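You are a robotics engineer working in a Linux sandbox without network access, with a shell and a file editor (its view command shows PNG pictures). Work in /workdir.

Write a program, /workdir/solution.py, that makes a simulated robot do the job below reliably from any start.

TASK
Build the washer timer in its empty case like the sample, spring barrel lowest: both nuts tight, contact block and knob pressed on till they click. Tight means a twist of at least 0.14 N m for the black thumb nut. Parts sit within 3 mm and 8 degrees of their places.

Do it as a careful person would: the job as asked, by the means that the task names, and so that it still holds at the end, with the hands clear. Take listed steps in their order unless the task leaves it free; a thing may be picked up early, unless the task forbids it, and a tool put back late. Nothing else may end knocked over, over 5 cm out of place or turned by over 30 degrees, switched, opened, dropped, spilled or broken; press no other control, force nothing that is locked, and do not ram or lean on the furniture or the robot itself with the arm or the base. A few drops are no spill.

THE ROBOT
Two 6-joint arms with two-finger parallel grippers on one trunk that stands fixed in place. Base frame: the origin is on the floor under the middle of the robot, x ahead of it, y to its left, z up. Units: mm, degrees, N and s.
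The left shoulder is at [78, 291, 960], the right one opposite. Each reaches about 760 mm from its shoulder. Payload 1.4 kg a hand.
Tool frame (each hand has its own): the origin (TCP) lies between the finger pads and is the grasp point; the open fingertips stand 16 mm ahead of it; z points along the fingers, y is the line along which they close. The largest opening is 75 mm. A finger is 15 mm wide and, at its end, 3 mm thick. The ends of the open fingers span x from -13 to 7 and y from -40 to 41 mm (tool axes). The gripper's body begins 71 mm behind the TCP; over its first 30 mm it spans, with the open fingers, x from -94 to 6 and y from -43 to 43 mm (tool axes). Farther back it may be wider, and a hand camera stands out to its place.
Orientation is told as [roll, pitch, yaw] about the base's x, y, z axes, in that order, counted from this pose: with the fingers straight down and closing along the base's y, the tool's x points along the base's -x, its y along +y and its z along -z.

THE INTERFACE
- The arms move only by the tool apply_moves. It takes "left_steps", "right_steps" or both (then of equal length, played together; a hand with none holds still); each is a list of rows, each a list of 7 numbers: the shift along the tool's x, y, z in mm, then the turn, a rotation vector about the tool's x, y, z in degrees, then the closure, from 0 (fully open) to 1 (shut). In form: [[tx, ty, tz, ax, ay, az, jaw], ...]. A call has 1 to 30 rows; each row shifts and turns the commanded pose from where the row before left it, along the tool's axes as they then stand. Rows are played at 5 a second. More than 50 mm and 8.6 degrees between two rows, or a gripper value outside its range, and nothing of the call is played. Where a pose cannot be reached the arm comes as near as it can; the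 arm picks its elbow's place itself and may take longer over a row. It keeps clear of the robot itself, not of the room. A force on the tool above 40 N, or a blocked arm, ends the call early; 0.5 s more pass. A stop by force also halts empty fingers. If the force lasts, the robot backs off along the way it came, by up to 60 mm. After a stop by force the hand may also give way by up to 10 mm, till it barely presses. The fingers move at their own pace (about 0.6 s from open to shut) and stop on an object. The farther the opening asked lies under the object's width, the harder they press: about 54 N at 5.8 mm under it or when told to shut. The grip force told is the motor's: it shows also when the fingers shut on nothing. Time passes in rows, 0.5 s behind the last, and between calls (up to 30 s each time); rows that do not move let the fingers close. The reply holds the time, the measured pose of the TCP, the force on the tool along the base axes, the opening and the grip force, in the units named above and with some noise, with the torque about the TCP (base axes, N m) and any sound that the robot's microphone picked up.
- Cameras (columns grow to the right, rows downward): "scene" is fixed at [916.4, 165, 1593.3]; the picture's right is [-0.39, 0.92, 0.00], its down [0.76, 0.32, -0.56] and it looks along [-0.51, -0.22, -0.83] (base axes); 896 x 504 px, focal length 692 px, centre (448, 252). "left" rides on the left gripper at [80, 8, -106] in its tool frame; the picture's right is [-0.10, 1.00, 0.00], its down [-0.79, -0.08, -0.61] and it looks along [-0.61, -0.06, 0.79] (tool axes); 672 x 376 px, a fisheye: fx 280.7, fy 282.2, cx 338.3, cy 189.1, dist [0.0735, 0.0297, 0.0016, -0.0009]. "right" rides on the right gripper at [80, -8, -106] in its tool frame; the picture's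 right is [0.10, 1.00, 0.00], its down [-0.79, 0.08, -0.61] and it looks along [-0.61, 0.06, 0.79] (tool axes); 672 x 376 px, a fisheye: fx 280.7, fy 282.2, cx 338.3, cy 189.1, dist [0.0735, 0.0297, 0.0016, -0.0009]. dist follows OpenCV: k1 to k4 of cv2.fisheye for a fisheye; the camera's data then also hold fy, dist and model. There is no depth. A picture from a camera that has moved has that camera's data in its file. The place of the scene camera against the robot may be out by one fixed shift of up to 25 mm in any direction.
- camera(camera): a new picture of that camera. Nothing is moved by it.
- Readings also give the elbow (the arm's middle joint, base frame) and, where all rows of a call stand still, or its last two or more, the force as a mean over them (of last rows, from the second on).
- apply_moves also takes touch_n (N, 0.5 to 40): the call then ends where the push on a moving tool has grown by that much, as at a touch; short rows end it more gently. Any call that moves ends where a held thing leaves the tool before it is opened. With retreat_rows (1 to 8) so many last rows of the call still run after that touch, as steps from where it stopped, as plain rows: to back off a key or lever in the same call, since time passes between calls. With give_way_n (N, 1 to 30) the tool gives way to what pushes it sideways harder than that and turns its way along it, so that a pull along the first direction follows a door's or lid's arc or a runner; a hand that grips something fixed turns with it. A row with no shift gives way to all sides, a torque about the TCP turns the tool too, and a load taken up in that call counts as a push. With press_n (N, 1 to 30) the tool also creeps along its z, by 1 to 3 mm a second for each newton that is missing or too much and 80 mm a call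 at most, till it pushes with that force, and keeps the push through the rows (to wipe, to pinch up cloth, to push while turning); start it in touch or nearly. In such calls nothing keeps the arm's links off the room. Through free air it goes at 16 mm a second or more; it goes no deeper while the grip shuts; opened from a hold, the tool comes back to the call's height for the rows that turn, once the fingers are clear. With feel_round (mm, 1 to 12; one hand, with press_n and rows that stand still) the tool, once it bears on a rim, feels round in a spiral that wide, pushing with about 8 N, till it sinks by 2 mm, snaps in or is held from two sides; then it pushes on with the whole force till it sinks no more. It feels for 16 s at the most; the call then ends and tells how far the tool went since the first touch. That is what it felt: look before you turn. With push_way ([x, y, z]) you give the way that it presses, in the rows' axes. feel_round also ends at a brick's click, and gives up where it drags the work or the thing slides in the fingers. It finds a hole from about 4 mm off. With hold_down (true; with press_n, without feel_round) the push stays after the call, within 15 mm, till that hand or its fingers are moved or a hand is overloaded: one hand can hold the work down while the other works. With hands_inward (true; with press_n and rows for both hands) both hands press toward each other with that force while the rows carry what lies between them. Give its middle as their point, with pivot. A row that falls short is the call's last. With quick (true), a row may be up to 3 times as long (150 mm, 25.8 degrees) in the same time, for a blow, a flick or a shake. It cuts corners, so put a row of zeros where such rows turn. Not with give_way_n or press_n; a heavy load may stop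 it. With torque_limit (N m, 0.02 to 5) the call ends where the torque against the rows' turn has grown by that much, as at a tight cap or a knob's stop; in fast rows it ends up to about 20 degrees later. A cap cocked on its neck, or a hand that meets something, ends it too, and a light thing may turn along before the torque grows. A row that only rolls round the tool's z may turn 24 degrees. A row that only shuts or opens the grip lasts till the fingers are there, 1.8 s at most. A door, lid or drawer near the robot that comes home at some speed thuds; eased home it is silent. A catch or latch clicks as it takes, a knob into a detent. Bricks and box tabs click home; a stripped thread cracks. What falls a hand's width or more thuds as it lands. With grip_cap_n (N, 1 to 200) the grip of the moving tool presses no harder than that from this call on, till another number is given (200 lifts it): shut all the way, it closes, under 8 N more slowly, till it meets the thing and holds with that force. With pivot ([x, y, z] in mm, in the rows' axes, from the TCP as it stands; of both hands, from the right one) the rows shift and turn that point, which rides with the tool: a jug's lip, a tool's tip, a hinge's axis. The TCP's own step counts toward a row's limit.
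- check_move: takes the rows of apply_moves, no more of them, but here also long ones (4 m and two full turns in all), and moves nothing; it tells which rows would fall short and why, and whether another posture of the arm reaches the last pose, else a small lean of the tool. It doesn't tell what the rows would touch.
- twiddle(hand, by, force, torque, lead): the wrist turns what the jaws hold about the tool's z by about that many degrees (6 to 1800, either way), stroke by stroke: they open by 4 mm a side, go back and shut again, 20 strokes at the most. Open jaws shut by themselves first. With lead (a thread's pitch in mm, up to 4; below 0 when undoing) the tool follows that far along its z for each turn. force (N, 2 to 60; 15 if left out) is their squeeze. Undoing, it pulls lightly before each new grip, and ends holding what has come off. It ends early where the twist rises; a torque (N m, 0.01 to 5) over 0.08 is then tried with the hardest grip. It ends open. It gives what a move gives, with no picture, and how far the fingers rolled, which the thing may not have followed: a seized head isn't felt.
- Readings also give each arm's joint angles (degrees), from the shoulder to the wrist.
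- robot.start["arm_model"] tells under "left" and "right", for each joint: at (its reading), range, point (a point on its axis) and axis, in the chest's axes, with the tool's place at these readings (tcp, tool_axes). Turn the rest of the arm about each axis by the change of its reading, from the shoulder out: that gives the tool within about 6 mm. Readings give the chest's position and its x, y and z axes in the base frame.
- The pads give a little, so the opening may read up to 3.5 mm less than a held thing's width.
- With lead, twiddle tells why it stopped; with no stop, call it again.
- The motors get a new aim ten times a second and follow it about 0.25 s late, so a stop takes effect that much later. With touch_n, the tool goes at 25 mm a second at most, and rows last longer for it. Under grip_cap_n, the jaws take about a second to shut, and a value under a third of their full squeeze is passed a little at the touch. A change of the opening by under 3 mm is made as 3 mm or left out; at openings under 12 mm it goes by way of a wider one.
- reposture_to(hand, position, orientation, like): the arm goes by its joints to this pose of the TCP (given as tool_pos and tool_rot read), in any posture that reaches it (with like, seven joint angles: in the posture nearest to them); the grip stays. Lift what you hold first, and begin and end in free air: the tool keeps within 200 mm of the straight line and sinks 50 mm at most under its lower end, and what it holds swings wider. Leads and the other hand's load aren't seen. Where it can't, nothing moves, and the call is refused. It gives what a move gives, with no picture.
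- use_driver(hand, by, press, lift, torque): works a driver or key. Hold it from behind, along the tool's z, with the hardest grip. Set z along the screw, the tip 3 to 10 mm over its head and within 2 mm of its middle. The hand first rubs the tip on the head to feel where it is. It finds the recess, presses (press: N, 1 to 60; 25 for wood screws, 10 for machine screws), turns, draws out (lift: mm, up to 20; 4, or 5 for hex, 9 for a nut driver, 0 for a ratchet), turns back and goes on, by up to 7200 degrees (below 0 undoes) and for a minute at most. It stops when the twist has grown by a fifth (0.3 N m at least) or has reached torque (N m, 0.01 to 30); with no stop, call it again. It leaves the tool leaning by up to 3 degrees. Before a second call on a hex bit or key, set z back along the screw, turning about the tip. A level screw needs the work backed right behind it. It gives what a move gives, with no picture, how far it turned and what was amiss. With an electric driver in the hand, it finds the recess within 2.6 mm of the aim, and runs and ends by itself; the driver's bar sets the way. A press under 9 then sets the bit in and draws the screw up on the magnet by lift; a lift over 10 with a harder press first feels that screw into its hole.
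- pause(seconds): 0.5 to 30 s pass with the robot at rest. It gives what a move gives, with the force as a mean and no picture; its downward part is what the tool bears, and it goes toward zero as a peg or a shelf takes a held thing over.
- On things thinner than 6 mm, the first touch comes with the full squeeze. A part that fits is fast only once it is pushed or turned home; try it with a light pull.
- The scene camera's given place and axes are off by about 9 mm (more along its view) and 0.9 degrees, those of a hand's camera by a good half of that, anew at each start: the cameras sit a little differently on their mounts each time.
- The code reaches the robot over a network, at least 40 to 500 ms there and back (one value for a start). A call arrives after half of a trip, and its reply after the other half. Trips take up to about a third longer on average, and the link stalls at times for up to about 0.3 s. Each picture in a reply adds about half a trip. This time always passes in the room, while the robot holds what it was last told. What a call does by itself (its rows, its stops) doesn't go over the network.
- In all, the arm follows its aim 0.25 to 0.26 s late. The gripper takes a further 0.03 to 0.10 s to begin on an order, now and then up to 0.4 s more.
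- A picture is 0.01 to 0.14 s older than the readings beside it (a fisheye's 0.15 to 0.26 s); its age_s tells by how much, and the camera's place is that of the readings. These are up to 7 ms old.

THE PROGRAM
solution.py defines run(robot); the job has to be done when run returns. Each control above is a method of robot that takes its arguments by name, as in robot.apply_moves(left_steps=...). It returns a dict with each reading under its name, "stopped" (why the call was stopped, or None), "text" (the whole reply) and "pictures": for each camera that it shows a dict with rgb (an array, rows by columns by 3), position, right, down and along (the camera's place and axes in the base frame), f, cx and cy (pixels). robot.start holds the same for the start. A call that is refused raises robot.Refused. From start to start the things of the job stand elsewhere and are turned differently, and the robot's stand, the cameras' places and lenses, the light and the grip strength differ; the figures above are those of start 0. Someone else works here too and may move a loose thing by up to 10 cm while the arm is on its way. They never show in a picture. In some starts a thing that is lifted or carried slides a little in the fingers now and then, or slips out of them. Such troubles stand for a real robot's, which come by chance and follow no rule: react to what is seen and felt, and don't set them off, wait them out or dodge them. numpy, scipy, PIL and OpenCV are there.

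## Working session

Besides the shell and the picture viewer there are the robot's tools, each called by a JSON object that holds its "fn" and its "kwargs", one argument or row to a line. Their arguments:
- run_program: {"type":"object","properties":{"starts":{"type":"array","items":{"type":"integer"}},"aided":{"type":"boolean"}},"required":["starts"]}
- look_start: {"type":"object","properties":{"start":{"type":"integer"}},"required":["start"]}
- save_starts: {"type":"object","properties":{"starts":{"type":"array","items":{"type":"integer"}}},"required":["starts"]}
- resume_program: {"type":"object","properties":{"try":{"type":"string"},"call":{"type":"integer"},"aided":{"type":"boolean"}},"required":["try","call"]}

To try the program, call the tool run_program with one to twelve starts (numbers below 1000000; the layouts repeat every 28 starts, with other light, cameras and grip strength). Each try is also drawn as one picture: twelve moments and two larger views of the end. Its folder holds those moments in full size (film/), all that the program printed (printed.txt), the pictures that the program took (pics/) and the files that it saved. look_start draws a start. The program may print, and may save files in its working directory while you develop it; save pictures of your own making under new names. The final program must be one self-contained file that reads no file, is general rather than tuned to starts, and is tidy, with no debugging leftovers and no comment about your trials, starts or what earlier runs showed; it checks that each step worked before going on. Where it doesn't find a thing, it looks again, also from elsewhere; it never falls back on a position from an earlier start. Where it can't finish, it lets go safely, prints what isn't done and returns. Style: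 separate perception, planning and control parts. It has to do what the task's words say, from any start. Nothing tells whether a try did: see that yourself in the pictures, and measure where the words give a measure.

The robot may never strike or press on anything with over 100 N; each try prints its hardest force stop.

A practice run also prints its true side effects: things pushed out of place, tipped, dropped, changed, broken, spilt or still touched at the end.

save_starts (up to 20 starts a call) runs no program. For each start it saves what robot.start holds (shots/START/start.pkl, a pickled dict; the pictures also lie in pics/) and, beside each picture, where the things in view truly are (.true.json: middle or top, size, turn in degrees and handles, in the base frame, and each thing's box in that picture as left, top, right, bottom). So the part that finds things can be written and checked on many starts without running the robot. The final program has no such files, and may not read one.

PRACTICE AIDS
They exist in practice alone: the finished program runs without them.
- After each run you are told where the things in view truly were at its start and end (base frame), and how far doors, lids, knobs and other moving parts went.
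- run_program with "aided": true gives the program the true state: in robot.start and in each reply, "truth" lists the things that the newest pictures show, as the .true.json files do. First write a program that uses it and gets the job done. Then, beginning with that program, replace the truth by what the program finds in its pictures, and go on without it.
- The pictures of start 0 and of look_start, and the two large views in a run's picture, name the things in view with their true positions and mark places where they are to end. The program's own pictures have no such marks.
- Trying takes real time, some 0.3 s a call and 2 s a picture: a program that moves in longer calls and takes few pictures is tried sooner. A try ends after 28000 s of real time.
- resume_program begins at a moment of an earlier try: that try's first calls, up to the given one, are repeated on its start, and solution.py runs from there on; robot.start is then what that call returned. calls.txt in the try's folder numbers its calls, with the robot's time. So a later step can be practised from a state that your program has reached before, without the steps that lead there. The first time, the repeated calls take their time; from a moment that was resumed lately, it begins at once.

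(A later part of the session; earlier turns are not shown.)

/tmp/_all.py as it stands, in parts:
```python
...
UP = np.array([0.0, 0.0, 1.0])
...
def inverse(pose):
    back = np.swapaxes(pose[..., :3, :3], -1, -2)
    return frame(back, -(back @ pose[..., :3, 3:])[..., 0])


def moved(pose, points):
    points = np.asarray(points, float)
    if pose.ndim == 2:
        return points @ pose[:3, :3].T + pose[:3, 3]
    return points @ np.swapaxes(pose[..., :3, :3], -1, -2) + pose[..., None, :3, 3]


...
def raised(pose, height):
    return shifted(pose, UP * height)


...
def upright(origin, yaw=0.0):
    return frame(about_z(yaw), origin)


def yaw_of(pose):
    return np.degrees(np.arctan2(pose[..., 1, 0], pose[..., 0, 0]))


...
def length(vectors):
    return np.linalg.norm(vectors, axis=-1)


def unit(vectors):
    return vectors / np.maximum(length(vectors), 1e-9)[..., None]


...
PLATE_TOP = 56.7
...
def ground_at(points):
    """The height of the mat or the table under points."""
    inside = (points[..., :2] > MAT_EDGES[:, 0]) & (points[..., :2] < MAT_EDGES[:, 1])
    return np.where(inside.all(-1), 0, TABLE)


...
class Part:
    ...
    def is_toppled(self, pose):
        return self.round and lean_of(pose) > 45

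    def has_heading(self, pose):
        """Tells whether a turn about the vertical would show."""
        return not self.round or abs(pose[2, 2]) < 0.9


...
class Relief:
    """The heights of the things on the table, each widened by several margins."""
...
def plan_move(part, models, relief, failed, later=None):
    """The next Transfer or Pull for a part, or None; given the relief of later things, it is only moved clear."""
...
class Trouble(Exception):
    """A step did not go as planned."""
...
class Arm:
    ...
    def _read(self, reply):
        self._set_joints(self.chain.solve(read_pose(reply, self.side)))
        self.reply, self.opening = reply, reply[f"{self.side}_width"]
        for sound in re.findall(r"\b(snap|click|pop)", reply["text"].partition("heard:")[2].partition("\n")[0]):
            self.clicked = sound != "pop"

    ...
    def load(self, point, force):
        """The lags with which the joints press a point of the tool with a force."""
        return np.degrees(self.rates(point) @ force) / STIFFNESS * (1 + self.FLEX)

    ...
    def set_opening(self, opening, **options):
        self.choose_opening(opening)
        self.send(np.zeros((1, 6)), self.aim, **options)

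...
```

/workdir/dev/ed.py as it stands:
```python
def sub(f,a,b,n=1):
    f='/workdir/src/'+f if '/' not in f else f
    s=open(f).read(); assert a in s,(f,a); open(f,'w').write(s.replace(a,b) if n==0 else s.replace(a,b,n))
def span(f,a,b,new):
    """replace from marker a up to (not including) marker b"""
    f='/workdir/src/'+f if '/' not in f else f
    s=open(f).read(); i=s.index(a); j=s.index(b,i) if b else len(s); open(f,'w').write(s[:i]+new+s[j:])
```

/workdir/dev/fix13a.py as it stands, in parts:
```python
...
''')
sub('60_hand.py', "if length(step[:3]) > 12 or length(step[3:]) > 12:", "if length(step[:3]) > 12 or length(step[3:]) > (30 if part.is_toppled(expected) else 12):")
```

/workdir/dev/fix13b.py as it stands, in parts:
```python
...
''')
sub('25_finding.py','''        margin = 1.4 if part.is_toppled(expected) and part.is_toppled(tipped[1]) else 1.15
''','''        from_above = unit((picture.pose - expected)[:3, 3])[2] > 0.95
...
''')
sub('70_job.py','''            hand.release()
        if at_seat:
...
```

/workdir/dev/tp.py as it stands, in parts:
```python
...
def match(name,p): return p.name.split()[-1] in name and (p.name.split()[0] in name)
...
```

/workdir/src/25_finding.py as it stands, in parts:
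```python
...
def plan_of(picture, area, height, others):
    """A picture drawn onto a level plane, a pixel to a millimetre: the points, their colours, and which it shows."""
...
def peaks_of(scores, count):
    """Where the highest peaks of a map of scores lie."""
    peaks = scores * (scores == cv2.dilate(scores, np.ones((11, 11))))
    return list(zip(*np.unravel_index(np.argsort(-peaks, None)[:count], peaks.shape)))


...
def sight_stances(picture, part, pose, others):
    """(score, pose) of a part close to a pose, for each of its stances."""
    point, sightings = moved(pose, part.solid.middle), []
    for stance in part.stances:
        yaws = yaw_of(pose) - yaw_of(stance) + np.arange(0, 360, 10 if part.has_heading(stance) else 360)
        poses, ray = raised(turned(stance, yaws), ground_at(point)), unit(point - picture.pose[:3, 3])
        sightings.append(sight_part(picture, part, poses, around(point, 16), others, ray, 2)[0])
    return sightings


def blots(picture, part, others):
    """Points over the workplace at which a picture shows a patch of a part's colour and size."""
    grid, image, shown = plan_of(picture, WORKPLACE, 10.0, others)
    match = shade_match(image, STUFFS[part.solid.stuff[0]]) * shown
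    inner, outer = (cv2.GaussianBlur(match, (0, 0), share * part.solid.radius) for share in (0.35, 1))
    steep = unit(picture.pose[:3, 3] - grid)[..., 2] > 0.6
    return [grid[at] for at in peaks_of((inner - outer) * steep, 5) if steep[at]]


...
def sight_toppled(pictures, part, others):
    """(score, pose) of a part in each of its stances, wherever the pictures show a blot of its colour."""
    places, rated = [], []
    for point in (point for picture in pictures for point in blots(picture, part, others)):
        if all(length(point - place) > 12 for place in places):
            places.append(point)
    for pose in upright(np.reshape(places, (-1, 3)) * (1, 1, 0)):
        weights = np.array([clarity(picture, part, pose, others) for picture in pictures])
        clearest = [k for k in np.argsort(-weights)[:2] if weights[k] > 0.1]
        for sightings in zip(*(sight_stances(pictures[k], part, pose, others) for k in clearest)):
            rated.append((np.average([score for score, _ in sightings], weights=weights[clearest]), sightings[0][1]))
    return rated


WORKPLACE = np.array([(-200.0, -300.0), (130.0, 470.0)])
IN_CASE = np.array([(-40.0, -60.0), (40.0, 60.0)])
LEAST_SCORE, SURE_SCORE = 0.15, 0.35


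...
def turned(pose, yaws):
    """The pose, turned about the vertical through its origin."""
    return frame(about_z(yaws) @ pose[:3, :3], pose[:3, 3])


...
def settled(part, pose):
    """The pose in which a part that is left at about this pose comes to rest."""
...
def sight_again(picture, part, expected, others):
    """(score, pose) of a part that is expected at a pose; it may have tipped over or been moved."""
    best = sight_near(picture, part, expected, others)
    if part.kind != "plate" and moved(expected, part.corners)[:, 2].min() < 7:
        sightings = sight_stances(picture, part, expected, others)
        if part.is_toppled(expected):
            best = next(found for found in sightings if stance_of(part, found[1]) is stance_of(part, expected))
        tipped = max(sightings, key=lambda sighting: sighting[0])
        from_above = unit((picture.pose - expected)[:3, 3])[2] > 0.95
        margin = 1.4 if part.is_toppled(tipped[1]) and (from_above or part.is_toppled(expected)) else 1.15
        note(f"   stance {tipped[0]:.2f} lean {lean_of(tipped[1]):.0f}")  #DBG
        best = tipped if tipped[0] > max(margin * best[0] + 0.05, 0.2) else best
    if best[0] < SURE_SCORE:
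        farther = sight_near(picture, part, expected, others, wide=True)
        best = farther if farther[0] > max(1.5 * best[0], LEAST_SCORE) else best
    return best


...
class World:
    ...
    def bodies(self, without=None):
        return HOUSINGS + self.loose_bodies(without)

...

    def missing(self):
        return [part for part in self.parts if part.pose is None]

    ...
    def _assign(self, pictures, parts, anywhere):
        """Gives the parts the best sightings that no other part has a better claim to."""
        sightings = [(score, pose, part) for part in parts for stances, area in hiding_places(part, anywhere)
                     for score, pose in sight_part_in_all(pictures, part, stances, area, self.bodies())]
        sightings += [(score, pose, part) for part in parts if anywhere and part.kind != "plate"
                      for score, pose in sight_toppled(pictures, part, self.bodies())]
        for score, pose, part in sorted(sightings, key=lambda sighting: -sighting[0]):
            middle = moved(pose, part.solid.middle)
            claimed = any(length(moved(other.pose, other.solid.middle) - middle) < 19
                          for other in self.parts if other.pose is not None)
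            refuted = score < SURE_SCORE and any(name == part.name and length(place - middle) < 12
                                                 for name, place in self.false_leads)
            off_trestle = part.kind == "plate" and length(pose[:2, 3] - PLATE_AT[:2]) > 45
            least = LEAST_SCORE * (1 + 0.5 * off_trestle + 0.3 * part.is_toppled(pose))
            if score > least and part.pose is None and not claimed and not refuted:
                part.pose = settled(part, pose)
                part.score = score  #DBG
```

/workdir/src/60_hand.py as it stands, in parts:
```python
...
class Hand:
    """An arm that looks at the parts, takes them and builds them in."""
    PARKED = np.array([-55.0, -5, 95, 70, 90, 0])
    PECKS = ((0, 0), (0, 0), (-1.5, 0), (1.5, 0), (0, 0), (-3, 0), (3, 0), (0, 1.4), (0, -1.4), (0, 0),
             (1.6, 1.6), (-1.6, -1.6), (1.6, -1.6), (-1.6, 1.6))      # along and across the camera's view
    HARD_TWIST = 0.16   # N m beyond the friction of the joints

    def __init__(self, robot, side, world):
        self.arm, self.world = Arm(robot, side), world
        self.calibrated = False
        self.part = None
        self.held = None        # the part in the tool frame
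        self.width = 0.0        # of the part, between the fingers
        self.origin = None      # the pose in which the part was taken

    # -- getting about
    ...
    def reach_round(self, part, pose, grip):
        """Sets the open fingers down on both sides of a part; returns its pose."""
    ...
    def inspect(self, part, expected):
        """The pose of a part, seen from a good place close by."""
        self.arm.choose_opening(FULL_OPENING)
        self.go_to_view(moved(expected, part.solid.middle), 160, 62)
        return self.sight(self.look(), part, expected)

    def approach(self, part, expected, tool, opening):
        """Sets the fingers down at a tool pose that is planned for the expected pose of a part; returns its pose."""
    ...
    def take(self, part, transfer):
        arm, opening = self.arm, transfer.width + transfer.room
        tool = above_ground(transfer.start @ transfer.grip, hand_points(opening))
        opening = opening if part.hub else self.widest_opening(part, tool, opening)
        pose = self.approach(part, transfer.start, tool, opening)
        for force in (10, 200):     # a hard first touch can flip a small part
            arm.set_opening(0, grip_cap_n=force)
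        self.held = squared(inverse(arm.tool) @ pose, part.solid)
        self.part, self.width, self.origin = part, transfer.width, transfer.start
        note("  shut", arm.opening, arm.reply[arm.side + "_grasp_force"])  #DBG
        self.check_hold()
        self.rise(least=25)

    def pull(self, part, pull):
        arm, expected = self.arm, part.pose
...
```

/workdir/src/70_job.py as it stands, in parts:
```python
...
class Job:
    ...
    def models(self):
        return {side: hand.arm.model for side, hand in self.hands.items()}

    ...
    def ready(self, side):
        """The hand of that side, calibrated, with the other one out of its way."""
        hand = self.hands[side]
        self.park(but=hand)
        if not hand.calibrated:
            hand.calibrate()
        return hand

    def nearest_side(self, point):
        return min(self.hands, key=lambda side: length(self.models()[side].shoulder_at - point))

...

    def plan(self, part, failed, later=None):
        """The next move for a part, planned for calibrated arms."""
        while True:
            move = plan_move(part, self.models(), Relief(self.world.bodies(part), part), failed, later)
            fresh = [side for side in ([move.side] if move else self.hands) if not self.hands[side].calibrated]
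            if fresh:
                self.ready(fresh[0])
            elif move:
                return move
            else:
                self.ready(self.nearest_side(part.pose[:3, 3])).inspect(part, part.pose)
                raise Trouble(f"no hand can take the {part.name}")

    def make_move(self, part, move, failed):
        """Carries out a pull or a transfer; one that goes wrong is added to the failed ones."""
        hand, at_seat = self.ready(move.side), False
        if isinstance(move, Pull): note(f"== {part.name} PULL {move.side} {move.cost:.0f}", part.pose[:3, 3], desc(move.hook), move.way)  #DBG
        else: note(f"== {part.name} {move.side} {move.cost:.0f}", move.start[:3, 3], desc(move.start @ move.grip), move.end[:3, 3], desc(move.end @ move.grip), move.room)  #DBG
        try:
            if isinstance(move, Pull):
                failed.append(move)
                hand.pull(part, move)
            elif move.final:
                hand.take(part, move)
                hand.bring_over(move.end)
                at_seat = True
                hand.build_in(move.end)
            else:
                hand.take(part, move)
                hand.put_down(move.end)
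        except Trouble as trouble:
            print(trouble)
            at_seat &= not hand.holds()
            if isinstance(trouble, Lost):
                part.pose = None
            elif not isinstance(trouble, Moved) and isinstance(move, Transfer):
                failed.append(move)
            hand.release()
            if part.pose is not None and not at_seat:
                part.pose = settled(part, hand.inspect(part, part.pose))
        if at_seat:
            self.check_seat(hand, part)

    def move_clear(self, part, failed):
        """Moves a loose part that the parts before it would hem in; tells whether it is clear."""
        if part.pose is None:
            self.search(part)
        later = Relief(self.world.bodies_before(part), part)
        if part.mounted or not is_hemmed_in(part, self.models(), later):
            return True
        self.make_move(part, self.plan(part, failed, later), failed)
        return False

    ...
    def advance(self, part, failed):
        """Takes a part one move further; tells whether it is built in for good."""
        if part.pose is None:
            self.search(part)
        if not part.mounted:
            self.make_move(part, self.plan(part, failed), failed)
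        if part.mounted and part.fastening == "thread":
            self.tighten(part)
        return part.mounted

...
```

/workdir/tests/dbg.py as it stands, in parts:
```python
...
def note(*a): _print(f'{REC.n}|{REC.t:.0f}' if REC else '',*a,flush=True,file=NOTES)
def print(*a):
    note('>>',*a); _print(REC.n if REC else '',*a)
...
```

View /workdir/v/a.png

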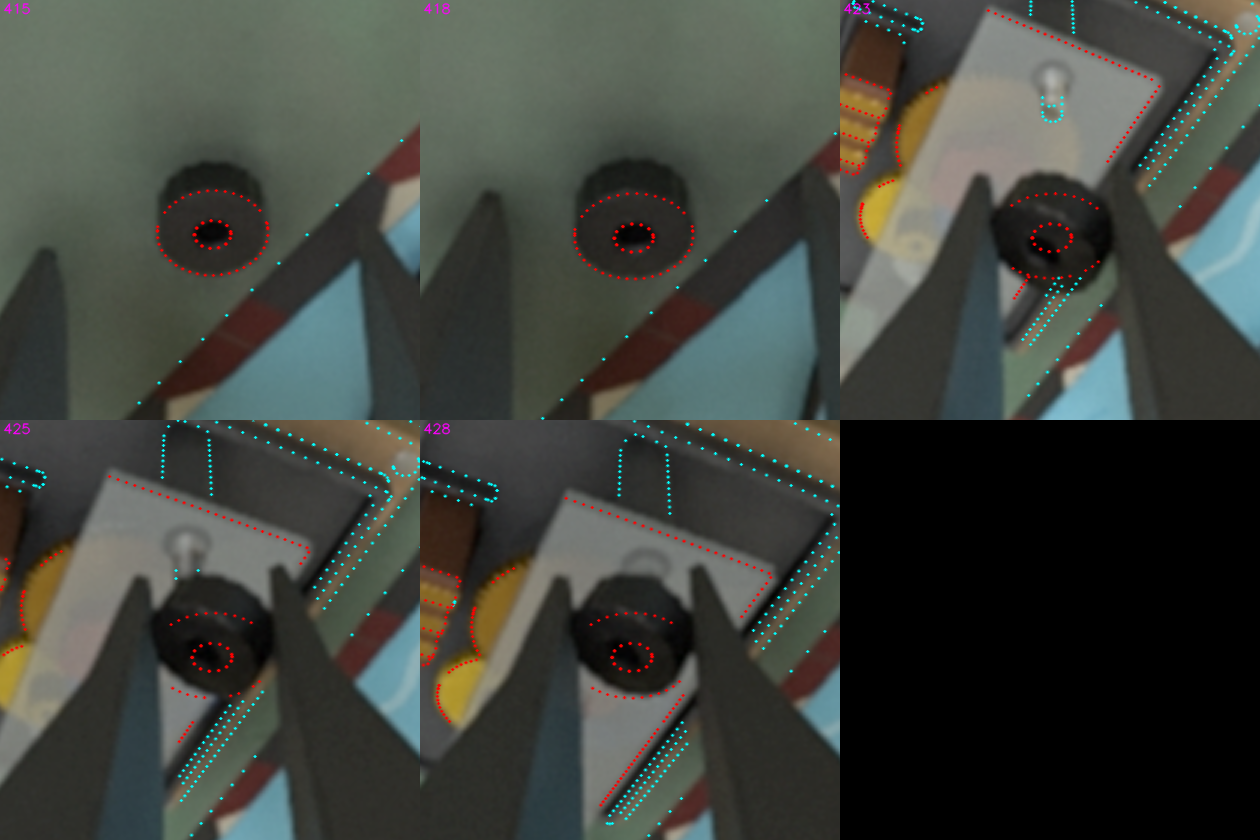

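```bash
cd /workdir/dev && cat > g2.py <<'E'
"""per grasp: aside, opening, true tilt after, held supports"""
import re,glob,pickle,sys,numpy as np
rows=[]
for run in sorted(glob.glob('/workdir/runs/0[23]*_start*')):
    if int(run.split('/')[-1][:3])<24: continue
    try: L=pickle.load(open(run+'/log.pkl','rb'))['log']
    except Exception as e: continue
    cur=None; name=None
    for line in open(run+'/notes.txt'):
        m=re.match(r'(\d+)\|\d+ (.*)',line)
        if not m: continue
        n,t=int(m[1]),m[2]
        if t.startswith('=='): name=' '.join(t.split()[1:3]) if 'knob' not in t else 'knob'; cur=None; grip=None; head=t
        g=re.match(r'\s+at grip: ahead (\S+) aside (\S+) deep (\S+) open (\S+)',t)
        if g: grip=[float(x) for x in g.groups()]
        g=re.match(r'\s+shut (\S+)',t)
        if g and grip:
            cur=dict(run=run.split('/')[-1],n=n,name=name,grip=grip,w=float(g[1]),held=[],tilt=None,head=head); rows.append(cur)
            for k in range(n-1,min(n+6,len(L))):
                tr=[x for x in L[k][2].get('truth',[]) if name in x['name']]
                if tr and k>=n: cur['tilt']=max(tr,key=lambda x:x['centre'][2] if abs(x['centre'][2]-801)>0.6 and abs(x['centre'][2]-806)>0.6 else 0).get('tilt'); break
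        g=re.match(r'\s+held (\S+)/(\d+)',t)
        if g and cur is not None: cur['held'].append(float(g[1]))
pickle.dump(rows,open('/tmp/g2.pkl','wb'))
E
python3 g2.py; cat > g3.py <<'E'
import pickle,numpy as np,collections
rows=pickle.load(open('/tmp/g2.pkl','rb')); by=collections.defaultdict(list)
for r in rows: by[r['name']].append(r)
for k,v in by.items():
    h=np.array([r['held'][0] for r in v if r['held']]); hm=np.array([max(r['held'][:2]) for r in v if r['held']]); w=np.array([r['w'] for r in v]); a=np.abs([r['grip'][1] for r in v])
    print(k,len(v),'held first pct',np.percentile(h,[0,2,5,25,50]).round(2),'max2',np.percentile(hm,[0,2,5,25,50]).round(2),'w',np.percentile(w,[2,10,50,90,98]).round(1),'aside',np.percentile(a,[50,75,90,98]).round(1))
for r in rows:
    if r['name']!='contact block' and ((r['tilt'] or 0)>6 or r['held'] and r['held'][0]<0.3): print(r['run'],r['n'],r['name'],r['grip'],r['w'],'tilt',r['tilt'],r['held'][:4],r['head'].split(']')[1].split()[0])
E
python3 g3.py
```

```text
Traceback (most recent call last):
  File "/workdir/dev/g2.py", line 23, in <module>
    if g and cur is not None: cur['held'].append(float(g[1]))
                                                 ~~~~~^^^^^^
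ValueError: could not convert string to float: '0.79,0.88'
Traceback (most recent call last):
  File "/workdir/dev/g3.py", line 2, in <module>
    rows=pickle.load(open('/tmp/g2.pkl','rb')); by=collections.defaultdict(list)
                     ~~~~^^^^^^^^^^^^^^^^^^^^
FileNotFoundError: [Errno 2] No such file or directory: '/tmp/g2.pkl'
```

```bash
cd /workdir/dev && sed -i "s/r'\\\\s+held (\\\\S+)\/(\\\\d+)'/r'\\\\s+held ([0-9.]+)\/(\\\\d+)'/" g2.py && grep -n "held (" g2.py; python3 g2.py && python3 g3.py
```

```text
22:        g=re.match(r'\s+held ([0-9.]+)/(\d+)',t)
spring barrel 83 held first pct [0.3  0.4  0.47 0.55 0.6 ] max2 [0.3  0.45 0.5  0.57 0.65] w [11.8 11.9 12.6 12.9 36.4] aside [0.5 0.7 1.  1.7]
white gear 92 held first pct [0.15 0.21 0.28 0.55 0.61] max2 [0.27 0.29 0.34 0.6  0.68] w [ 8.8  9.   9.4  9.6 25.9] aside [0.5 0.9 2.  3.5]
yellow gear 84 held first pct [0.49 0.58 0.59 0.67 0.75] max2 [0.59 0.61 0.62 0.69 0.76] w [8.9 9.  9.3 9.6 9.7] aside [0.5 0.9 1.5 2.1]
blue gear 83 held first pct [0.44 0.48 0.52 0.62 0.71] max2 [0.47 0.5  0.54 0.63 0.72] w [8.8 9.  9.2 9.6 9.7] aside [0.5 0.8 1.3 1.7]
brass gear 87 held first pct [0.35 0.56 0.6  0.66 0.71] max2 [0.35 0.57 0.63 0.7  0.73] w [12.9 12.9 13.3 13.9 14. ] aside [0.6 1.  1.4 2.7]
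switch cam 84 held first pct [0.27 0.51 0.72 0.81 0.87] max2 [0.27 0.52 0.72 0.83 0.88] w [ 0.  23.1 23.6 23.8 23.8] aside [0.5 0.8 1.2 1.7]
contact block 174 held first pct [0.27 0.52 0.54 0.73 0.82] max2 [0.27 0.53 0.54 0.74 0.83] w [26.6 26.9 27.  29.  29.1] aside [0.6 1.1 1.7 2.8]
top plate 103 held first pct [0.15 0.22 0.27 0.51 0.64] max2 [0.15 0.22 0.27 0.61 0.71] w [38.5 38.7 38.9 40.  40.6] aside [0.7 1.1 1.5 2.4]
thumb nut 147 held first pct [0.21 0.22 0.27 0.46 0.62] max2 [0.21 0.23 0.3  0.5  0.64] w [18.2 18.4 18.6 19.2 19.8] aside [0.7 1.3 1.9 3.8]
knob 67 held first pct [0.14 0.19 0.25 0.39 0.49] max2 [0.2  0.23 0.32 0.39 0.5 ] w [30.2 30.3 30.6 30.9 31. ] aside [0.7 1.4 2.1 2.7]
025_start40 159 brass gear [1.8, -0.6, -2.4, 27.0] 13.9 tilt 8 [] 30/-10
025_start40 730 thumb nut [-0.8, -1.5, -1.1, 32.0] 18.5 tilt 17 [] 26/120
025_start41 104 yellow gear [2.1, 2.1, 1.0, 24.0] 9.5 tilt 10 [] 20/-110
025_start47 348 thumb nut [1.5, -0.5, 1.4, 52.0] 19.5 tilt 11 [] 20/-40
026_start56 262 top plate [3.6, 0.0, 1.5, 72.0] 40.3 tilt 1 [0.15] 20/-75
026_start57 103 blue gear [-1.5, -0.5, -0.3, 26.0] 9.6 tilt 7 [0.72, 0.71] 35/20
026_start57 728 knob [1.1, -0.3, 3.5, 64.0] 30.6 tilt 1 [0.27, 0.37] 25/-70
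026_start58 266 thumb nut [-1.2, 1.5, -0.6, 52.0] 20.0 tilt 17 [0.34, 0.4, 0.36, 0.39] 30/-80
026_start58 537 knob [0.2, -1.2, -0.1, 64.0] 31.0 tilt 7 [0.32, 0.21, 0.29] 15/10
026_start58 566 knob [0.7, 1.9, -1.2, 64.0] 30.5 tilt 6 [0.24, 0.32, 0.3, 0.32] 15/-99
026_start60 76 white gear [-0.6, 2.8, 2.1, 25.0] 18.9 tilt 11 [] 30/-40
026_start60 103 white gear [1.4, -0.3, 0.4, 25.0] 9.4 tilt 10 [0.39, 0.61] 30/-40
026_start60 296 thumb nut [-1.2, 1.9, -0.2, 25.0] 19.6 tilt 12 [0.39] 40/-50
026_start62 322 top plate [-0.2, 0.5, -0.6, 72.0] 40.6 tilt 0 [0.2] 10/34
026_start62 701 knob [-1.0, -1.5, 0.6, 64.0] 30.6 tilt 0 [0.14, 0.21] 25/-80
026_start62 731 knob [1.0, -2.6, 4.6, 64.0] 30.7 tilt 8 [0.18, 0.2] 25/-10
026_start64 61 white gear [0.7, -0.2, 0.7, 26.0] 9.1 tilt 0 [0.19, 0.28] 10/40
026_start66 430 thumb nut [-0.3, 0.2, -0.1, 52.0] 19.6 tilt 10 [0.47, 0.51, 0.68] 15/-10
027_start69 81 yellow gear [-1.4, 0.4, 0.2, 25.0] 9.0 tilt 8 [0.79] 10/10
027_start73 335 thumb nut [-0.5, -0.3, -0.7, 52.0] 19.5 tilt 11 [0.42, 0.53, 0.6] 10/20
027_start73 434 thumb nut [0.0, -0.3, -0.5, 52.0] 19.2 tilt 7 [0.52, 0.61, 0.75] 15/30
027_start80 62 white gear [-0.6, 0.4, -0.3, 24.0] 9.6 tilt 0 [0.23, 0.29] 10/60
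027_start89 857 knob [0.0, -0.9, -0.5, 64.0] 30.8 tilt 1 [0.25, 0.34] 30/0
027_start91 65 white gear [-1.3, 0.1, -1.8, 25.0] 9.2 tilt 7 [0.77] -20/-90
029_start101 62 white gear [1.2, 0.3, 1.6, 27.0] 9.2 tilt 1 [0.22, 0.32] 10/0
029_start102 410 thumb nut [1.2, -2.5, 1.3, 32.0] 19.8 tilt 32 [0.21, 0.25, 0.27, 0.24] 20/0
029_start106 264 top plate [0.1, 1.1, 1.1, 52.0] 40.2 tilt 1 [0.27] 25/-75
029_start106 532 thumb nut [0.9, 0.7, 0.1, 52.0] 19.5 tilt 9 [0.38, 0.35, 0.31, 0.32] 10/-110
029_start96 648 thumb nut [0.7, -0.6, -1.8, 52.0] 18.8 tilt 16 [0.69] 10/-110
029_start96 667 thumb nut [0.3, -1.1, 1.0, 52.0] 19.8 tilt 12 [0.48, 0.46, 0.49, 0.58] 15/10
029_start97 87 yellow gear [-0.3, 0.9, 0.2, 25.0] 8.8 tilt 8 [0.77] 10/10
029_start98 639 top plate [0.3, 1.4, 2.8, 72.0] 40.6 tilt 0 [0.25] 40/-75
029_start98 962 thumb nut [0.7, -1.6, 0.9, 36.0] 18.7 tilt 180 [0.42, 0.37, 0.36, 0.34] 40/-70
030_start1 196 thumb nut [-1.0, -0.7, -0.7, 52.0] 18.3 tilt 1 [0.21] -40/-135
030_start8 199 thumb nut [-0.1, -0.5, -1.1, 32.0] 19.6 tilt 12 [0.28] -40/-120
031_start1 208 thumb nut [-0.9, 3.8, 0.8, 32.0] 19.8 tilt 11 [0.39] 46/-150
031_start4 75 white gear [-1.8, 0.1, -0.3, 26.0] 9.2 tilt 10 [0.75] 46/-90
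031_start8 164 switch cam [-0.5, 0.6, -2.6, 57.0] 23.1 tilt 0 [0.27] -35/45
032_start17 207 white gear [-0.9, -0.2, 1.4, 43.0] 26.6 tilt 179 [0.83] -40/-120
032_start8 153 thumb nut [0.2, 0.1, -0.2, 32.0] 18.5 tilt 1 [0.22] -40/-120
032_start8 202 white gear [0.3, 1.0, 0.8, 43.0] 25.5 tilt 131 [0.35] -36/30
032_start8 241 brass gear [-0.7, -1.1, 0.2, 60.0] 43.3 tilt 174 [0.35] 45/-90
032_start8 368 switch cam [1.2, 0.6, -0.4, 57.0] 23.3 tilt 90 [0.96] 45/120
032_start8 411 thumb nut [1.3, -0.5, 0.9, 32.0] 18.3 tilt 90 [0.63] 40/40
033_start113 492 thumb nut [1.9, -4.9, 2.6, 32.0] 19.2 tilt 8 [0.6, 0.58, 0.73] 25/40
033_start114 550 knob [-0.4, -0.5, 0.1, 64.0] 30.5 tilt 7 [0.38] 10/0
033_start120 62 white gear [0.3, -0.8, 1.1, 23.0] 9.0 tilt 0 [0.15, 0.27] 10/40
033_start129 67 white gear [-1.3, -1.1, 1.9, 24.0] 9.2 tilt 1 [0.29, 0.54] 10/0
033_start131 247 thumb nut [0.4, -0.9, -0.0, 52.0] 19.5 tilt 8 [0.45, 0.49, 0.52] 10/30
033_start133 252 thumb nut [0.9, 1.2, -0.9, 32.0] 19.8 tilt 14 [0.25, 0.29, 0.32] 15/-90
033_start133 382 thumb nut [1.2, -0.9, -0.0, 32.0] 18.4 tilt 0 [0.21, 0.23, 0.19] 5/10
033_start133 508 thumb nut [-2.6, 0.8, 0.3, 52.0] 18.4 tilt 180 [0.26, 0.32, 0.29, 0.3] 10/0
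034_start143 420 thumb nut [-0.5, -3.2, 0.8, 52.0] 19.9 tilt 26 [0.22, 0.11, 0.17] 10/-50
034_start144 65 white gear [1.3, 0.2, 1.0, 25.0] 9.5 tilt 10 [0.58] 10/-40
034_start144 276 top plate [-1.6, -0.5, 1.6, 72.0] 39.2 tilt 0 [0.29] 40/-75
034_start147 66 white gear [0.2, 0.2, 0.6, 25.0] 9.4 tilt 7 [0.88] -15/-80
034_start147 297 thumb nut [0.9, 0.1, 0.7, 52.0] 19.4 tilt 9 [0.63, 0.61, 0.75] 30/20
034_start152 339 thumb nut [-2.5, 0.9, 1.0, 52.0] 19.0 tilt 8 [0.62, 0.61, 0.55] 25/-40
034_start153 98 yellow gear [-1.8, 1.3, -0.2, 24.0] 9.0 tilt 8 [0.72] 10/10
034_start153 247 top plate [-1.0, 0.6, 2.3, 72.0] 40.3 tilt 1 [0.24] 30/-75
034_start153 585 knob [-0.9, 0.9, -0.9, 64.0] 30.4 tilt 1 [0.29, 0.25] 25/-110
```

```bash
cd /workdir/dev && cat > g4.py <<'E'
import pickle,numpy as np,collections
rows=pickle.load(open('/tmp/g2.pkl','rb'))
for name in ('thumb nut','knob','switch cam'):
    by=collections.defaultdict(list)
    for r in rows:
        if r['name']==name and r['tilt'] is not None and r['tilt']<60: by[round(r['w'],1)].append(r['tilt'])
    print(name)
    for w in sorted(by): print(' ',w,sorted(by[w]))
v=[r for r in rows if r['name']=='thumb nut' and r['tilt'] is not None and r['tilt']<60]
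for key,idx in (('aside',1),('deep',2),('ahead',0),('open',3)):
    x=np.array([r['grip'][idx] for r in v]); c=np.array([r['w']>19.1 for r in v]); x=np.abs(x) if key=='aside' else x
    q=np.percentile(x,[0,25,50,75,90,100]); print(key,[(round(a,1),round(b,1),round(c[(x>=a)&(x<=b)].mean(),2)) for a,b in zip(q,q[1:])])
E
python3 g4.py; sed -n '/def set_opening/,/def choose_opening/p;/def choose_opening/,+12p' ../src/50_arm.py
```

```text
thumb nut
  18.1 [1]
  18.2 [0, 0, 1, 2]
  18.3 [0, 0, 1, 1]
  18.4 [0, 0, 0, 0, 1, 1, 1, 1, 2, 2]
  18.5 [0, 0, 0, 0, 0, 0, 0, 0, 0, 0, 0, 0, 0, 0, 0, 0, 0, 0, 0, 0, 1, 1, 1, 1, 1, 1, 1, 1, 1, 1, 2, 2, 3, 3, 17]
  18.6 [0, 0, 0, 0, 0, 0, 0, 0, 0, 0, 1, 1, 1, 1, 1, 1, 1, 1, 1, 1, 1, 1, 1, 1, 1, 2, 3, 3]
  18.7 [0, 0, 0, 0, 0, 0, 1, 1, 1, 1, 1, 1, 1, 2]
  18.8 [0, 1, 1, 1, 2, 2, 6, 16]
  18.9 [0, 0, 0, 0, 0, 0, 1, 1, 1, 1, 1, 2, 3, 3, 4]
  19.0 [0, 1, 2, 3, 3, 5, 8]
  19.2 [1, 7, 8]
  19.3 [2]
  19.4 [9]
  19.5 [8, 9, 11, 11]
  19.6 [10, 12, 12]
  19.8 [11, 12, 14, 32]
  19.9 [26]
  20.0 [17]
knob
  30.2 [0, 0, 0, 1]
  30.3 [0, 0, 0, 0, 1]
  30.4 [0, 0, 0, 1, 1, 1, 1, 1, 1, 1]
  30.5 [0, 0, 0, 1, 1, 1, 6, 7]
  30.6 [0, 0, 0, 0, 0, 0, 0, 0, 0, 1, 1, 1, 1, 1]
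  30.7 [0, 0, 0, 1, 1, 8]
  30.8 [0, 0, 0, 0, 1, 1, 1, 1, 1]
  30.9 [0, 0, 0, 0, 0, 1]
  31.0 [0, 0, 0, 1, 7]
switch cam
  0.0 [0, 0, 0]
  23.0 [0, 0, 0]
  23.1 [0, 0, 0, 1, 1, 2]
  23.2 [0, 0, 0, 0, 0, 0, 0, 0, 0, 1, 1, 1, 1]
  23.3 [0, 0, 1, 1, 2]
  23.4 [0, 0, 0, 1, 1]
  23.5 [0, 0, 0, 0, 1, 1]
  23.6 [0, 0, 0, 0, 1, 1, 1, 1, 1, 1]
  23.7 [0, 0, 0, 0, 0, 0, 0, 1, 1, 1, 1, 2]
  23.8 [0, 0, 0, 0, 0, 0, 0, 0, 0, 0, 0, 0, 0, 0, 0, 0, 1, 1, 1, 4]
aside [(np.float64(0.0), np.float64(0.3), np.float64(0.11)), (np.float64(0.3), np.float64(0.7), np.float64(0.15)), (np.float64(0.7), np.float64(1.3), np.float64(0.11)), (np.float64(1.3), np.float64(1.9), np.float64(0.08)), (np.float64(1.9), np.float64(4.9), np.float64(0.31))]
deep [(np.float64(-2.9), np.float64(-0.5), np.float64(0.16)), (np.float64(-0.5), np.float64(0.2), np.float64(0.15)), (np.float64(0.2), np.float64(1.0), np.float64(0.11)), (np.float64(1.0), np.float64(2.1), np.float64(0.08)), (np.float64(2.1), np.float64(2.7), np.float64(0.06))]
ahead [(np.float64(-2.8), np.float64(-0.5), np.float64(0.12)), (np.float64(-0.5), np.float64(0.2), np.float64(0.16)), (np.float64(0.2), np.float64(1.0), np.float64(0.17)), (np.float64(1.0), np.float64(1.9), np.float64(0.13)), (np.float64(1.9), np.float64(2.8), np.float64(0.06))]
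open [(np.float64(25.0), np.float64(50.5), np.float64(0.17)), (np.float64(50.5), np.float64(52.0), np.float64(0.11)), (np.float64(52.0), np.float64(52.0), np.float64(0.12)), (np.float64(52.0), np.float64(52.0), np.float64(0.12)), (np.float64(52.0), np.float64(54.0), np.float64(0.12))]
    def choose_opening(self, opening):
        """Sets the opening that the fingers take during the next move."""
        self.closure = float(np.clip(1 - opening / FULL_OPENING, 0, 1))

    def set_opening(self, opening, **options):
    def set_opening(self, opening, **options):
        self.choose_opening(opening)
        self.choose_opening(opening)
        self.send(np.zeros((1, 6)), self.aim, **options)
        self.send(np.zeros((1, 6)), self.aim, **options)


    # -- the camera
    # -- the camera


    def snap(self):
    def snap(self):
        """A picture of the hand's camera."""
        """A picture of the hand's camera."""
        picture = Picture(self.robot.camera(camera=self.side)["pictures"][self.side])
        picture = Picture(self.robot.camera(camera=self.side)["pictures"][self.side])
        self._set_joints(self.chain.solve(picture.told @ inverse(self.told_mount)))
        picture.joints, picture.opening = self.joints, self.opening
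        return picture

    def pose_picture(self, picture):
        picture.pose = self.model.tool(picture.joints) @ self.mount
        picture.hidden[:] = 0
        picture.hide_hand(self.mount, picture.opening)

    def camera_doubt(self, joints):
        to_camera = adjoint(inverse(self.mount))
        return to_camera @ self.model.doubt_at(joints) @ to_camera.T

    def learn(self, picture, fit, jolt=0.0):
        to_camera = adjoint(inverse(self.mount))
        information = to_camera.T @ fit.information @ to_camera
        self.model.learn(picture.joints, fit.pose @ inverse(self.mount), information, jolt)
        picture.pose = self.model.tool(picture.joints) @ self.mount
```

```bash
cd /workdir && cp -r src bak/src_l && cd dev && cat > e14.py <<'E'
from ed import *
sub('60_hand.py','''        pose = self.approach(part, transfer.start, tool, opening)
        for force in (10, 200):     # a hard first touch can flip a small part
            arm.set_opening(0, grip_cap_n=force)
        self.held''','''        pose = self.approach(part, transfer.start, tool, opening)
        for last in (False, False, True):
            for force in (10, 200):     # a hard first touch can flip a small part
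                arm.set_opening(0, grip_cap_n=force)
            if last or part.fastening != "thread" or arm.opening < self.COCKED_NUT:
                break
            note("  cocked", arm.opening)  #DBG
            arm.set_opening(opening)
            pose = self.reach_round(part, pose, inverse(transfer.start) @ tool)
        self.held''')
sub('60_hand.py','''    HARD_TWIST = 0.16   # N m beyond the friction of the joints
''','''    HARD_TWIST = 0.16   # N m beyond the friction of the joints
    COCKED_NUT = 19.35  # a nut that keeps the fingers this far apart is jammed aslant between them
''')
span('70_job.py','    def plan(self, part, failed, later=None):','    def make_move(','''    def plan(self, part, failed, later=None):
        """The next move for a part, planned for calibrated arms; None if there is none."""
        while True:
            move = plan_move(part, self.models(), Relief(self.world.bodies(part), part), failed, later)
            fresh = [side for side in ([move.side] if move else self.hands) if not self.hands[side].calibrated]
            if not fresh:
                return move
            self.ready(fresh[0])

''')
sub('70_job.py','''    def move_clear(self, part, failed):''','''    def move_on(self, part, failed, later=None):
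        """Makes the next move with a part; if there is none even after a closer look, with its nearest neighbour."""
        move = self.plan(part, failed, later)
        if move is None:
            part.pose = settled(part, self.ready(self.nearest_side(part.pose[:3, 3])).inspect(part, part.pose))
            move = self.plan(part, failed, later)
        for neighbour in self.world.neighbours_of(part) if move is None else ():
            move = self.plan(neighbour, failed, Relief(self.world.bodies(neighbour), neighbour))
            if move is not None:
                return self.make_move(neighbour, move, failed)
        if move is None:
            raise Trouble(f"no hand can take the {part.name}")
        self.make_move(part, move, failed)

    def move_clear(self, part, failed):''')
sub('70_job.py','''        self.make_move(part, self.plan(part, failed, later), failed)
''','''        self.move_on(part, failed, later)
''')
sub('70_job.py','''            self.make_move(part, self.plan(part, failed), failed)
''','''            self.move_on(part, failed)
''')
sub('25_finding.py','''    def missing(self):''','''    def neighbours_of(self, part):
        """The loose parts close to a part, the nearest first."""
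        gaps = {other: length((other.pose - part.pose)[:2, 3]) for other in self.parts
                if other is not part and other.pose is not None and not other.mounted}
        return sorted((other for other in gaps if gaps[other] < 100), key=gaps.get)

    def missing(self):''')
# parts lying on the top plate
sub('25_finding.py','''    point, sightings = moved(pose, part.solid.middle), []
    for stance in part.stances:
        yaws = yaw_of(pose) - yaw_of(stance) + np.arange(0, 360, 10 if part.has_heading(stance) else 360)
        poses, ray = raised(turned(stance, yaws), ground_at(point)), unit(point - picture.pose[:3, 3])
''','''    point, sightings = moved(pose, part.solid.middle), []
    level = PLATE_TOP if point[2] > PLATE_TOP else ground_at(point)
    for stance in part.stances:
        yaws = yaw_of(pose) - yaw_of(stance) + np.arange(0, 360, 10 if part.has_heading(stance) else 360)
        poses, ray = raised(turned(stance, yaws), level), unit(point - picture.pose[:3, 3])
''')
sub('25_finding.py','''def blots(picture, part, others):
    """Points over the workplace at which a picture shows a patch of a part's colour and size."""
    grid, image, shown = plan_of(picture, WORKPLACE, 10.0, others)
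''','''def blots(picture, part, area, level, others):
    """Points on a level area at which a picture shows a patch of a part's colour and size."""
    grid, image, shown = plan_of(picture, area, level + 10.0, others)
''')
sub('25_finding.py','''    return [grid[at] for at in peaks_of((inner - outer) * steep, 5) if steep[at]]''','''    return [grid[at] - 10 * UP for at in peaks_of((inner - outer) * steep, 5) if steep[at]]''')
sub('25_finding.py','''    places, rated = [], []
    for point in (point for picture in pictures for point in blots(picture, part, others)):
''','''    places, rated = [], []
    grounds = [(WORKPLACE, 0)] + [(ON_PLATE, PLATE_TOP)] * int(part.seat[2, 3] >= PLATE_TOP)
    for point in (point for picture in pictures for ground in grounds for point in blots(picture, part, *ground, others)):
''')
sub('25_finding.py','''    for pose in upright(np.reshape(places, (-1, 3)) * (1, 1, 0)):''','''    for pose in upright(np.reshape(places, (-1, 3))):''')
sub('25_finding.py','''IN_CASE = np.array([(-40.0, -60.0), (40.0, 60.0)])
''','''IN_CASE = np.array([(-40.0, -60.0), (40.0, 60.0)])
ON_PLATE = np.array([(-20.0, -71.0), (20.0, 71.0)])
''')
sub('25_finding.py','''    if part.kind != "plate" and moved(expected, part.corners)[:, 2].min() < 7:''','''    if part.kind != "plate" and (moved(expected, part.corners)[:, 2].min() < 7 or part.is_toppled(expected)):''')
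E
python3 e14.py && cat ../tests/dbg.py | head -60
```

```text
# ---- dev only
import pickle, time, os, traceback
np.set_printoptions(suppress=True,precision=1,linewidth=220,formatter={'float':lambda x:f'{x:.1f}'})
T0=time.time(); LIMIT=5400
class Rec:
    def __init__(s,robot,start=None):
        s.robot=robot; s.start=start or robot.start; s.Refused=robot.Refused; s.log=[]; s.t=0; s.n=0; s.pics=0
    def __getattr__(s,name):
        f=getattr(s.robot,name)
        def call(**kw):
            if time.time()-T0>LIMIT: raise RuntimeError('dev time limit')
            r=f(**kw); s.n+=1; s.pics+=name=='camera'
            s.log.append((name,kw,{k:v for k,v in r.items() if k!='pictures'},{c:{k:(v if k!='rgb' else cv2.imencode('.png',v)[1]) for k,v in p.items()} for c,p in (r.get('pictures') or {}).items()}))
            s.t=r.get('time_s',s.t)
            e=extra(r) if name!='camera' else []
            if e: note('  !!',*e)
            return r
        return call
    def save(s): pickle.dump(dict(start=s.start,log=s.log,shots=SHOTS),open('log.pkl','wb'))
def extra(r):
    return [l for l in r['text'].split('\n') if l and not l.startswith(('left_','right_','time','chest','right joints','left joints','truth','stops so far'))]
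def desc(T): return f'{np.degrees(np.arcsin(-T[2,0])):.0f}/{wrapped(np.degrees(np.arctan2(T[1,1],T[0,1]))-90):.0f}'
REC=None; SHOTS={}
NOTES=open('notes.txt','a')
_print=print
def note(*a): _print(f'{REC.n}|{REC.t:.0f}' if REC else '',*a,flush=True,file=NOTES)
def print(*a):
    note('>>',*a); _print(REC.n if REC else '',*a)
def dump_state(obj,path):
    class P(pickle.Pickler):
        def persistent_id(s,o):
            if o is REC: return ('robot',)
            if isinstance(o,type) and globals().get(o.__name__) is o: return ('cls',o.__name__)
    with open(path,'wb') as f: P(f).dump(obj)
def load_state(path):
    class U(pickle.Unpickler):
        def persistent_load(s,k): return REC if k[0]=='robot' else globals()[k[1]]
    return U(open(path,'rb')).load()
def checkpoint(job,name):
    dump_state((job,REC.n),f'state_{REC.n}.pkl'); note('checkpoint',name)
_look=Hand.look
def _loc(self,wide=False):
    f=picture=_look(self,wide)
    SHOTS[REC.n]=dict(pose=picture.pose,mount=self.arm.mount,opening=picture.opening,parts=[p.pose for p in self.world.parts],held=self.held if self.part else None,index=self.world.parts.index(self.part) if self.part else None,at=len(REC.log)-1,base=self.world.base)
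    return f
Hand.look=_loc
_run=run
def run(robot):
    global REC
    REC=Rec(robot)
    try:
        if RESUME:
            job,REC.n=load_state(RESUME); fresh=timer_parts()
            for p,q in zip(job.world.parts,fresh): q.pose,q.done,q.mounted,q.score=p.pose,p.done,p.mounted,0
            job.world.parts=fresh
            global Job
            keep=Job; Job=lambda r: job
        _run(REC)
```

```bash
cd /workdir && sed -n 1,150p src/50_arm.py; sed -n 60,80p tests/dbg.py; cat build.sh
```

```text
# ======================================================================================
# Control: one arm with its gripper and camera
# ======================================================================================

class Trouble(Exception):
    """A step did not go as planned."""


def read_pose(reply, side):
    axes = Rotation.from_euler("xyz", reply[f"{side}_tool_rot"], degrees=True).as_matrix()
    return frame(axes @ FINGERS_DOWN, reply[f"{side}_tool_pos"])


class Arm:
    """Moves an arm through the friction of its joints.

    A joint trails its aim by a lag that depends on the way it runs and on its load. The aims are set that
    much ahead, and the lags are learnt from where the joints come to rest.
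    """
    LAG = np.array([0.6, 0.15, 0.62, 0.74, 0.85, 0.82])
    LAG_PER_LOAD = np.array([0, 1.1, 0.37, 1.7, 0, 0])
    SAG_PER_LOAD = np.array([0, 0.2, 0.15, 0, 0, 0])
    FLEX = np.array([0.08, 0.07, 0.04, 0.15, 0.08, 0.13])     # reading ahead of the link, per degree of lag
    PLAY = np.array([0.17, 0, 0, 0, 0.08, 0])                 # the same, by backlash

    def __init__(self, robot, side):
        start = robot.start
        self.robot, self.side = robot, side
        self.chain = Chain(start["arm_model"][side], np.round(start["chest position"], -1))
        self.model = None
        self.told_mount = inverse(read_pose(start, side)) @ Picture(start["pictures"][side]).told
        self.mount = self.told_mount
        self.lag = np.array([-self.LAG, self.LAG])
        self.closure = 0.0
        self.aim = None
        self.clicked = False    # the last sound of a push fit was that of going home
        self._read(start)

    # -- readings

    def _set_joints(self, read):
        lag = np.zeros(6) if self.aim is None else self.aim - read
        self.read_joints = read
        self.joints = read - self.FLEX * lag - self.PLAY * np.tanh(lag / 0.12)

    def _read(self, reply):
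        self._set_joints(self.chain.solve(read_pose(reply, self.side)))
        self.reply, self.opening = reply, reply[f"{self.side}_width"]
        for sound in re.findall(r"\b(snap|click|pop)", reply["text"].partition("heard:")[2].partition("\n")[0]):
            self.clicked = sound != "pop"

    @property
    def tool(self):
        return self.model.tool(self.joints)

    def slack(self):
        """By how many millimetres more the tool's height is unsure; a stretched elbow does not keep to its aim."""
        return float(np.clip(38 - self.joints[ELBOW], 0, 12))

    def miss(self, goal, point=FINGERTIP):
        """From a point of the tool to where it would be at the goal."""
        return moved(goal, point) - moved(self.tool, point)

    # -- commands

    def _ask(self, control, **arguments):
        try:
            return getattr(self.robot, control)(**arguments)
        except self.robot.Refused as refusal:
            raise Trouble(f"the {self.side} arm refuses: {refusal}") from refusal

    def _rows(self, aims):
        poses = self.chain.pose(np.vstack([self.aim, aims]))
        return step_of(inverse(poses[:-1]) @ poses[1:])

    def _cut(self, aims, longest):
        """The aims with more put in between wherever a row would be too long."""
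        for _ in range(4):
            rows = self._rows(aims)
            cuts = 1 + (np.maximum(length(rows[:, :3]) / 48, length(rows[:, 3:]) / 8.3) / longest).astype(int)
            aims = np.vstack([np.linspace(a, b, n + 1)[1:] for a, b, n in zip([self.aim, *aims], aims, cuts)])
        return aims

    def send(self, steps, aim, **options):
        """Plays steps of the commanded pose, which end at the aim (None if that is not known)."""
        rows = [[*map(float, step), self.closure] for step in steps]
        reply = self._ask("apply_moves", **{f"{self.side}_steps": rows}, **options)
        self.aim = None if reply["stopped"] or "out of reach" in reply["text"] else aim
        self._read(reply)
        return self.aim is not None

    def play(self, aims, **options):
        """Commands a list of joint aims; tells whether all were played."""
        aims = self._cut(np.array(aims), 3 if options.get("quick") else 1)
        batches = (aims[k:k + 30] for k in range(0, len(aims), 30))
        return all(self.send(self._rows(batch), batch[-1], **options) for batch in batches)

    def lags(self, joints):
        """The lags of the joints in a posture, as they run backwards and as they run forwards."""
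        load = self.chain.loads(joints)
        return self.lag + self.SAG_PER_LOAD * load + np.outer((-1, 1), self.LAG_PER_LOAD * np.abs(load))

    def take_command(self):
        """Sets the aim to where the arm stands, if it is not known."""
        if self.aim is None:
            aim = self.joints + self.lags(self.joints).mean(0)
            pose = self.chain.pose(aim)
            angles = Rotation.from_matrix(pose[:3, :3] @ FINGERS_DOWN).as_euler("xyz", degrees=True)
            reply = self._ask("reposture_to", hand=self.side, position=pose[:3, 3].tolist(),
                              orientation=angles.tolist(), like=np.insert(aim, 2, 0).tolist())
            self.aim = aim
            self._read(reply)

    def aims_for(self, path):
        """The aims that run the joints along a path, and the way in which each joint runs last."""
        self.take_command()
        aims, before, way = [], self.joints, np.zeros(6)
        lag = np.clip(self.aim - self.joints, *self.lags(self.joints))
        for joints in path:
            running = np.abs(joints - before) > 0.03
            way = np.where(running, np.sign(joints - before), way)
            lag = np.where(running, np.where(way < 0, *self.lags(joints)), lag)
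            if not aims and np.abs(before + lag - self.aim).max() > 0.3:
                aims.append(before + lag)
            aims.append(joints + lag)
            before = np.where(running, joints, before)
        return np.array(aims), way

    def follow(self, path, free=True, **options):
        """Runs the joints along a path; free says that nothing should be in the way."""
        path = np.clip(path, *(self.chain.limits + (2.5, -2.5)).T)
        for _ in range(3):
            start, (aims, way) = self.joints, self.aims_for(path)
            done = self.play([*aims, aims[-1]], **options)
            short = path[-1] - self.joints
            if not free:
                return done
            if self.slack():
                short -= short[ELBOW] * UNFOLDING
                way *= ~PITCHING
            if done and np.abs(short).max() < 2.5:
                lesson = np.clip(short, -0.6, 0.6) * (way * (path[-1] - start) > 0.6)
                self.lag += lesson * np.where([way < 0, way > 0], 0.4, 0.1)
                return True
            note("  short", short)  #DBG
            self.aim = None
            if self.reply["stopped"]:
                break
            path = path[length(path - self.joints).argmin():]
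        raise Trouble(f"the {self.side} arm did not get where it was sent")
        _run(REC)
    except Exception: traceback.print_exc(file=__import__('sys').stdout)
    finally: note('END pics',REC.pics); REC.save()
#!/bin/bash
# ./build.sh final | ./build.sh dev ["ONLY list"] [resume state path]
cd /workdir
if [ "$1" = final ]; then cat src/[0-9]*.py | grep -v '#DBG$' > solution.py
else cat src/[0-9]*.py tests/dbg.py > solution.py; echo "ONLY=[$2]; RESUME='$3'" >> solution.py; fi
python3 -c "import ast;ast.parse(open('solution.py').read())"; wc -l solution.py
```

```bash
cd /workdir/dev && cat > e15.py <<'E'
from ed import *
sub('25_finding.py','''            refuted = score''','''            claimed |= part.fastening == "thread" and length(middle[:2] - part.seat[:2, 3]) < 6
            refuted = score''')
E
python3 e15.py; python3 - <<'E'
p='/workdir/tests/dbg.py'; s=open(p).read()
s=s.replace("""            job.world.parts=fresh
""","""            job.world.parts=fresh
            if 'left_tool_pos' in robot.start:
                for h in job.hands.values(): h.arm.aim=None; h.arm._read(robot.start); h.arm.closure=float(np.clip(1-h.arm.opening/75,0,1))
""")
open(p,'w').write(s)
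E
cd /workdir; ./build.sh dev "" /workdir/runs/034_start143/state_411.pkl; sed -n 428,434p runs/034_start143/calls.txt | cut -c1-150
```

```text
2698 solution.py
428 905.0 s camera
429 907.5 s apply_moves
430 909.7 s apply_moves
431 909.9 s camera
432 913.3 s apply_moves
433 913.5 s camera
434 917.6 s apply_moves
```

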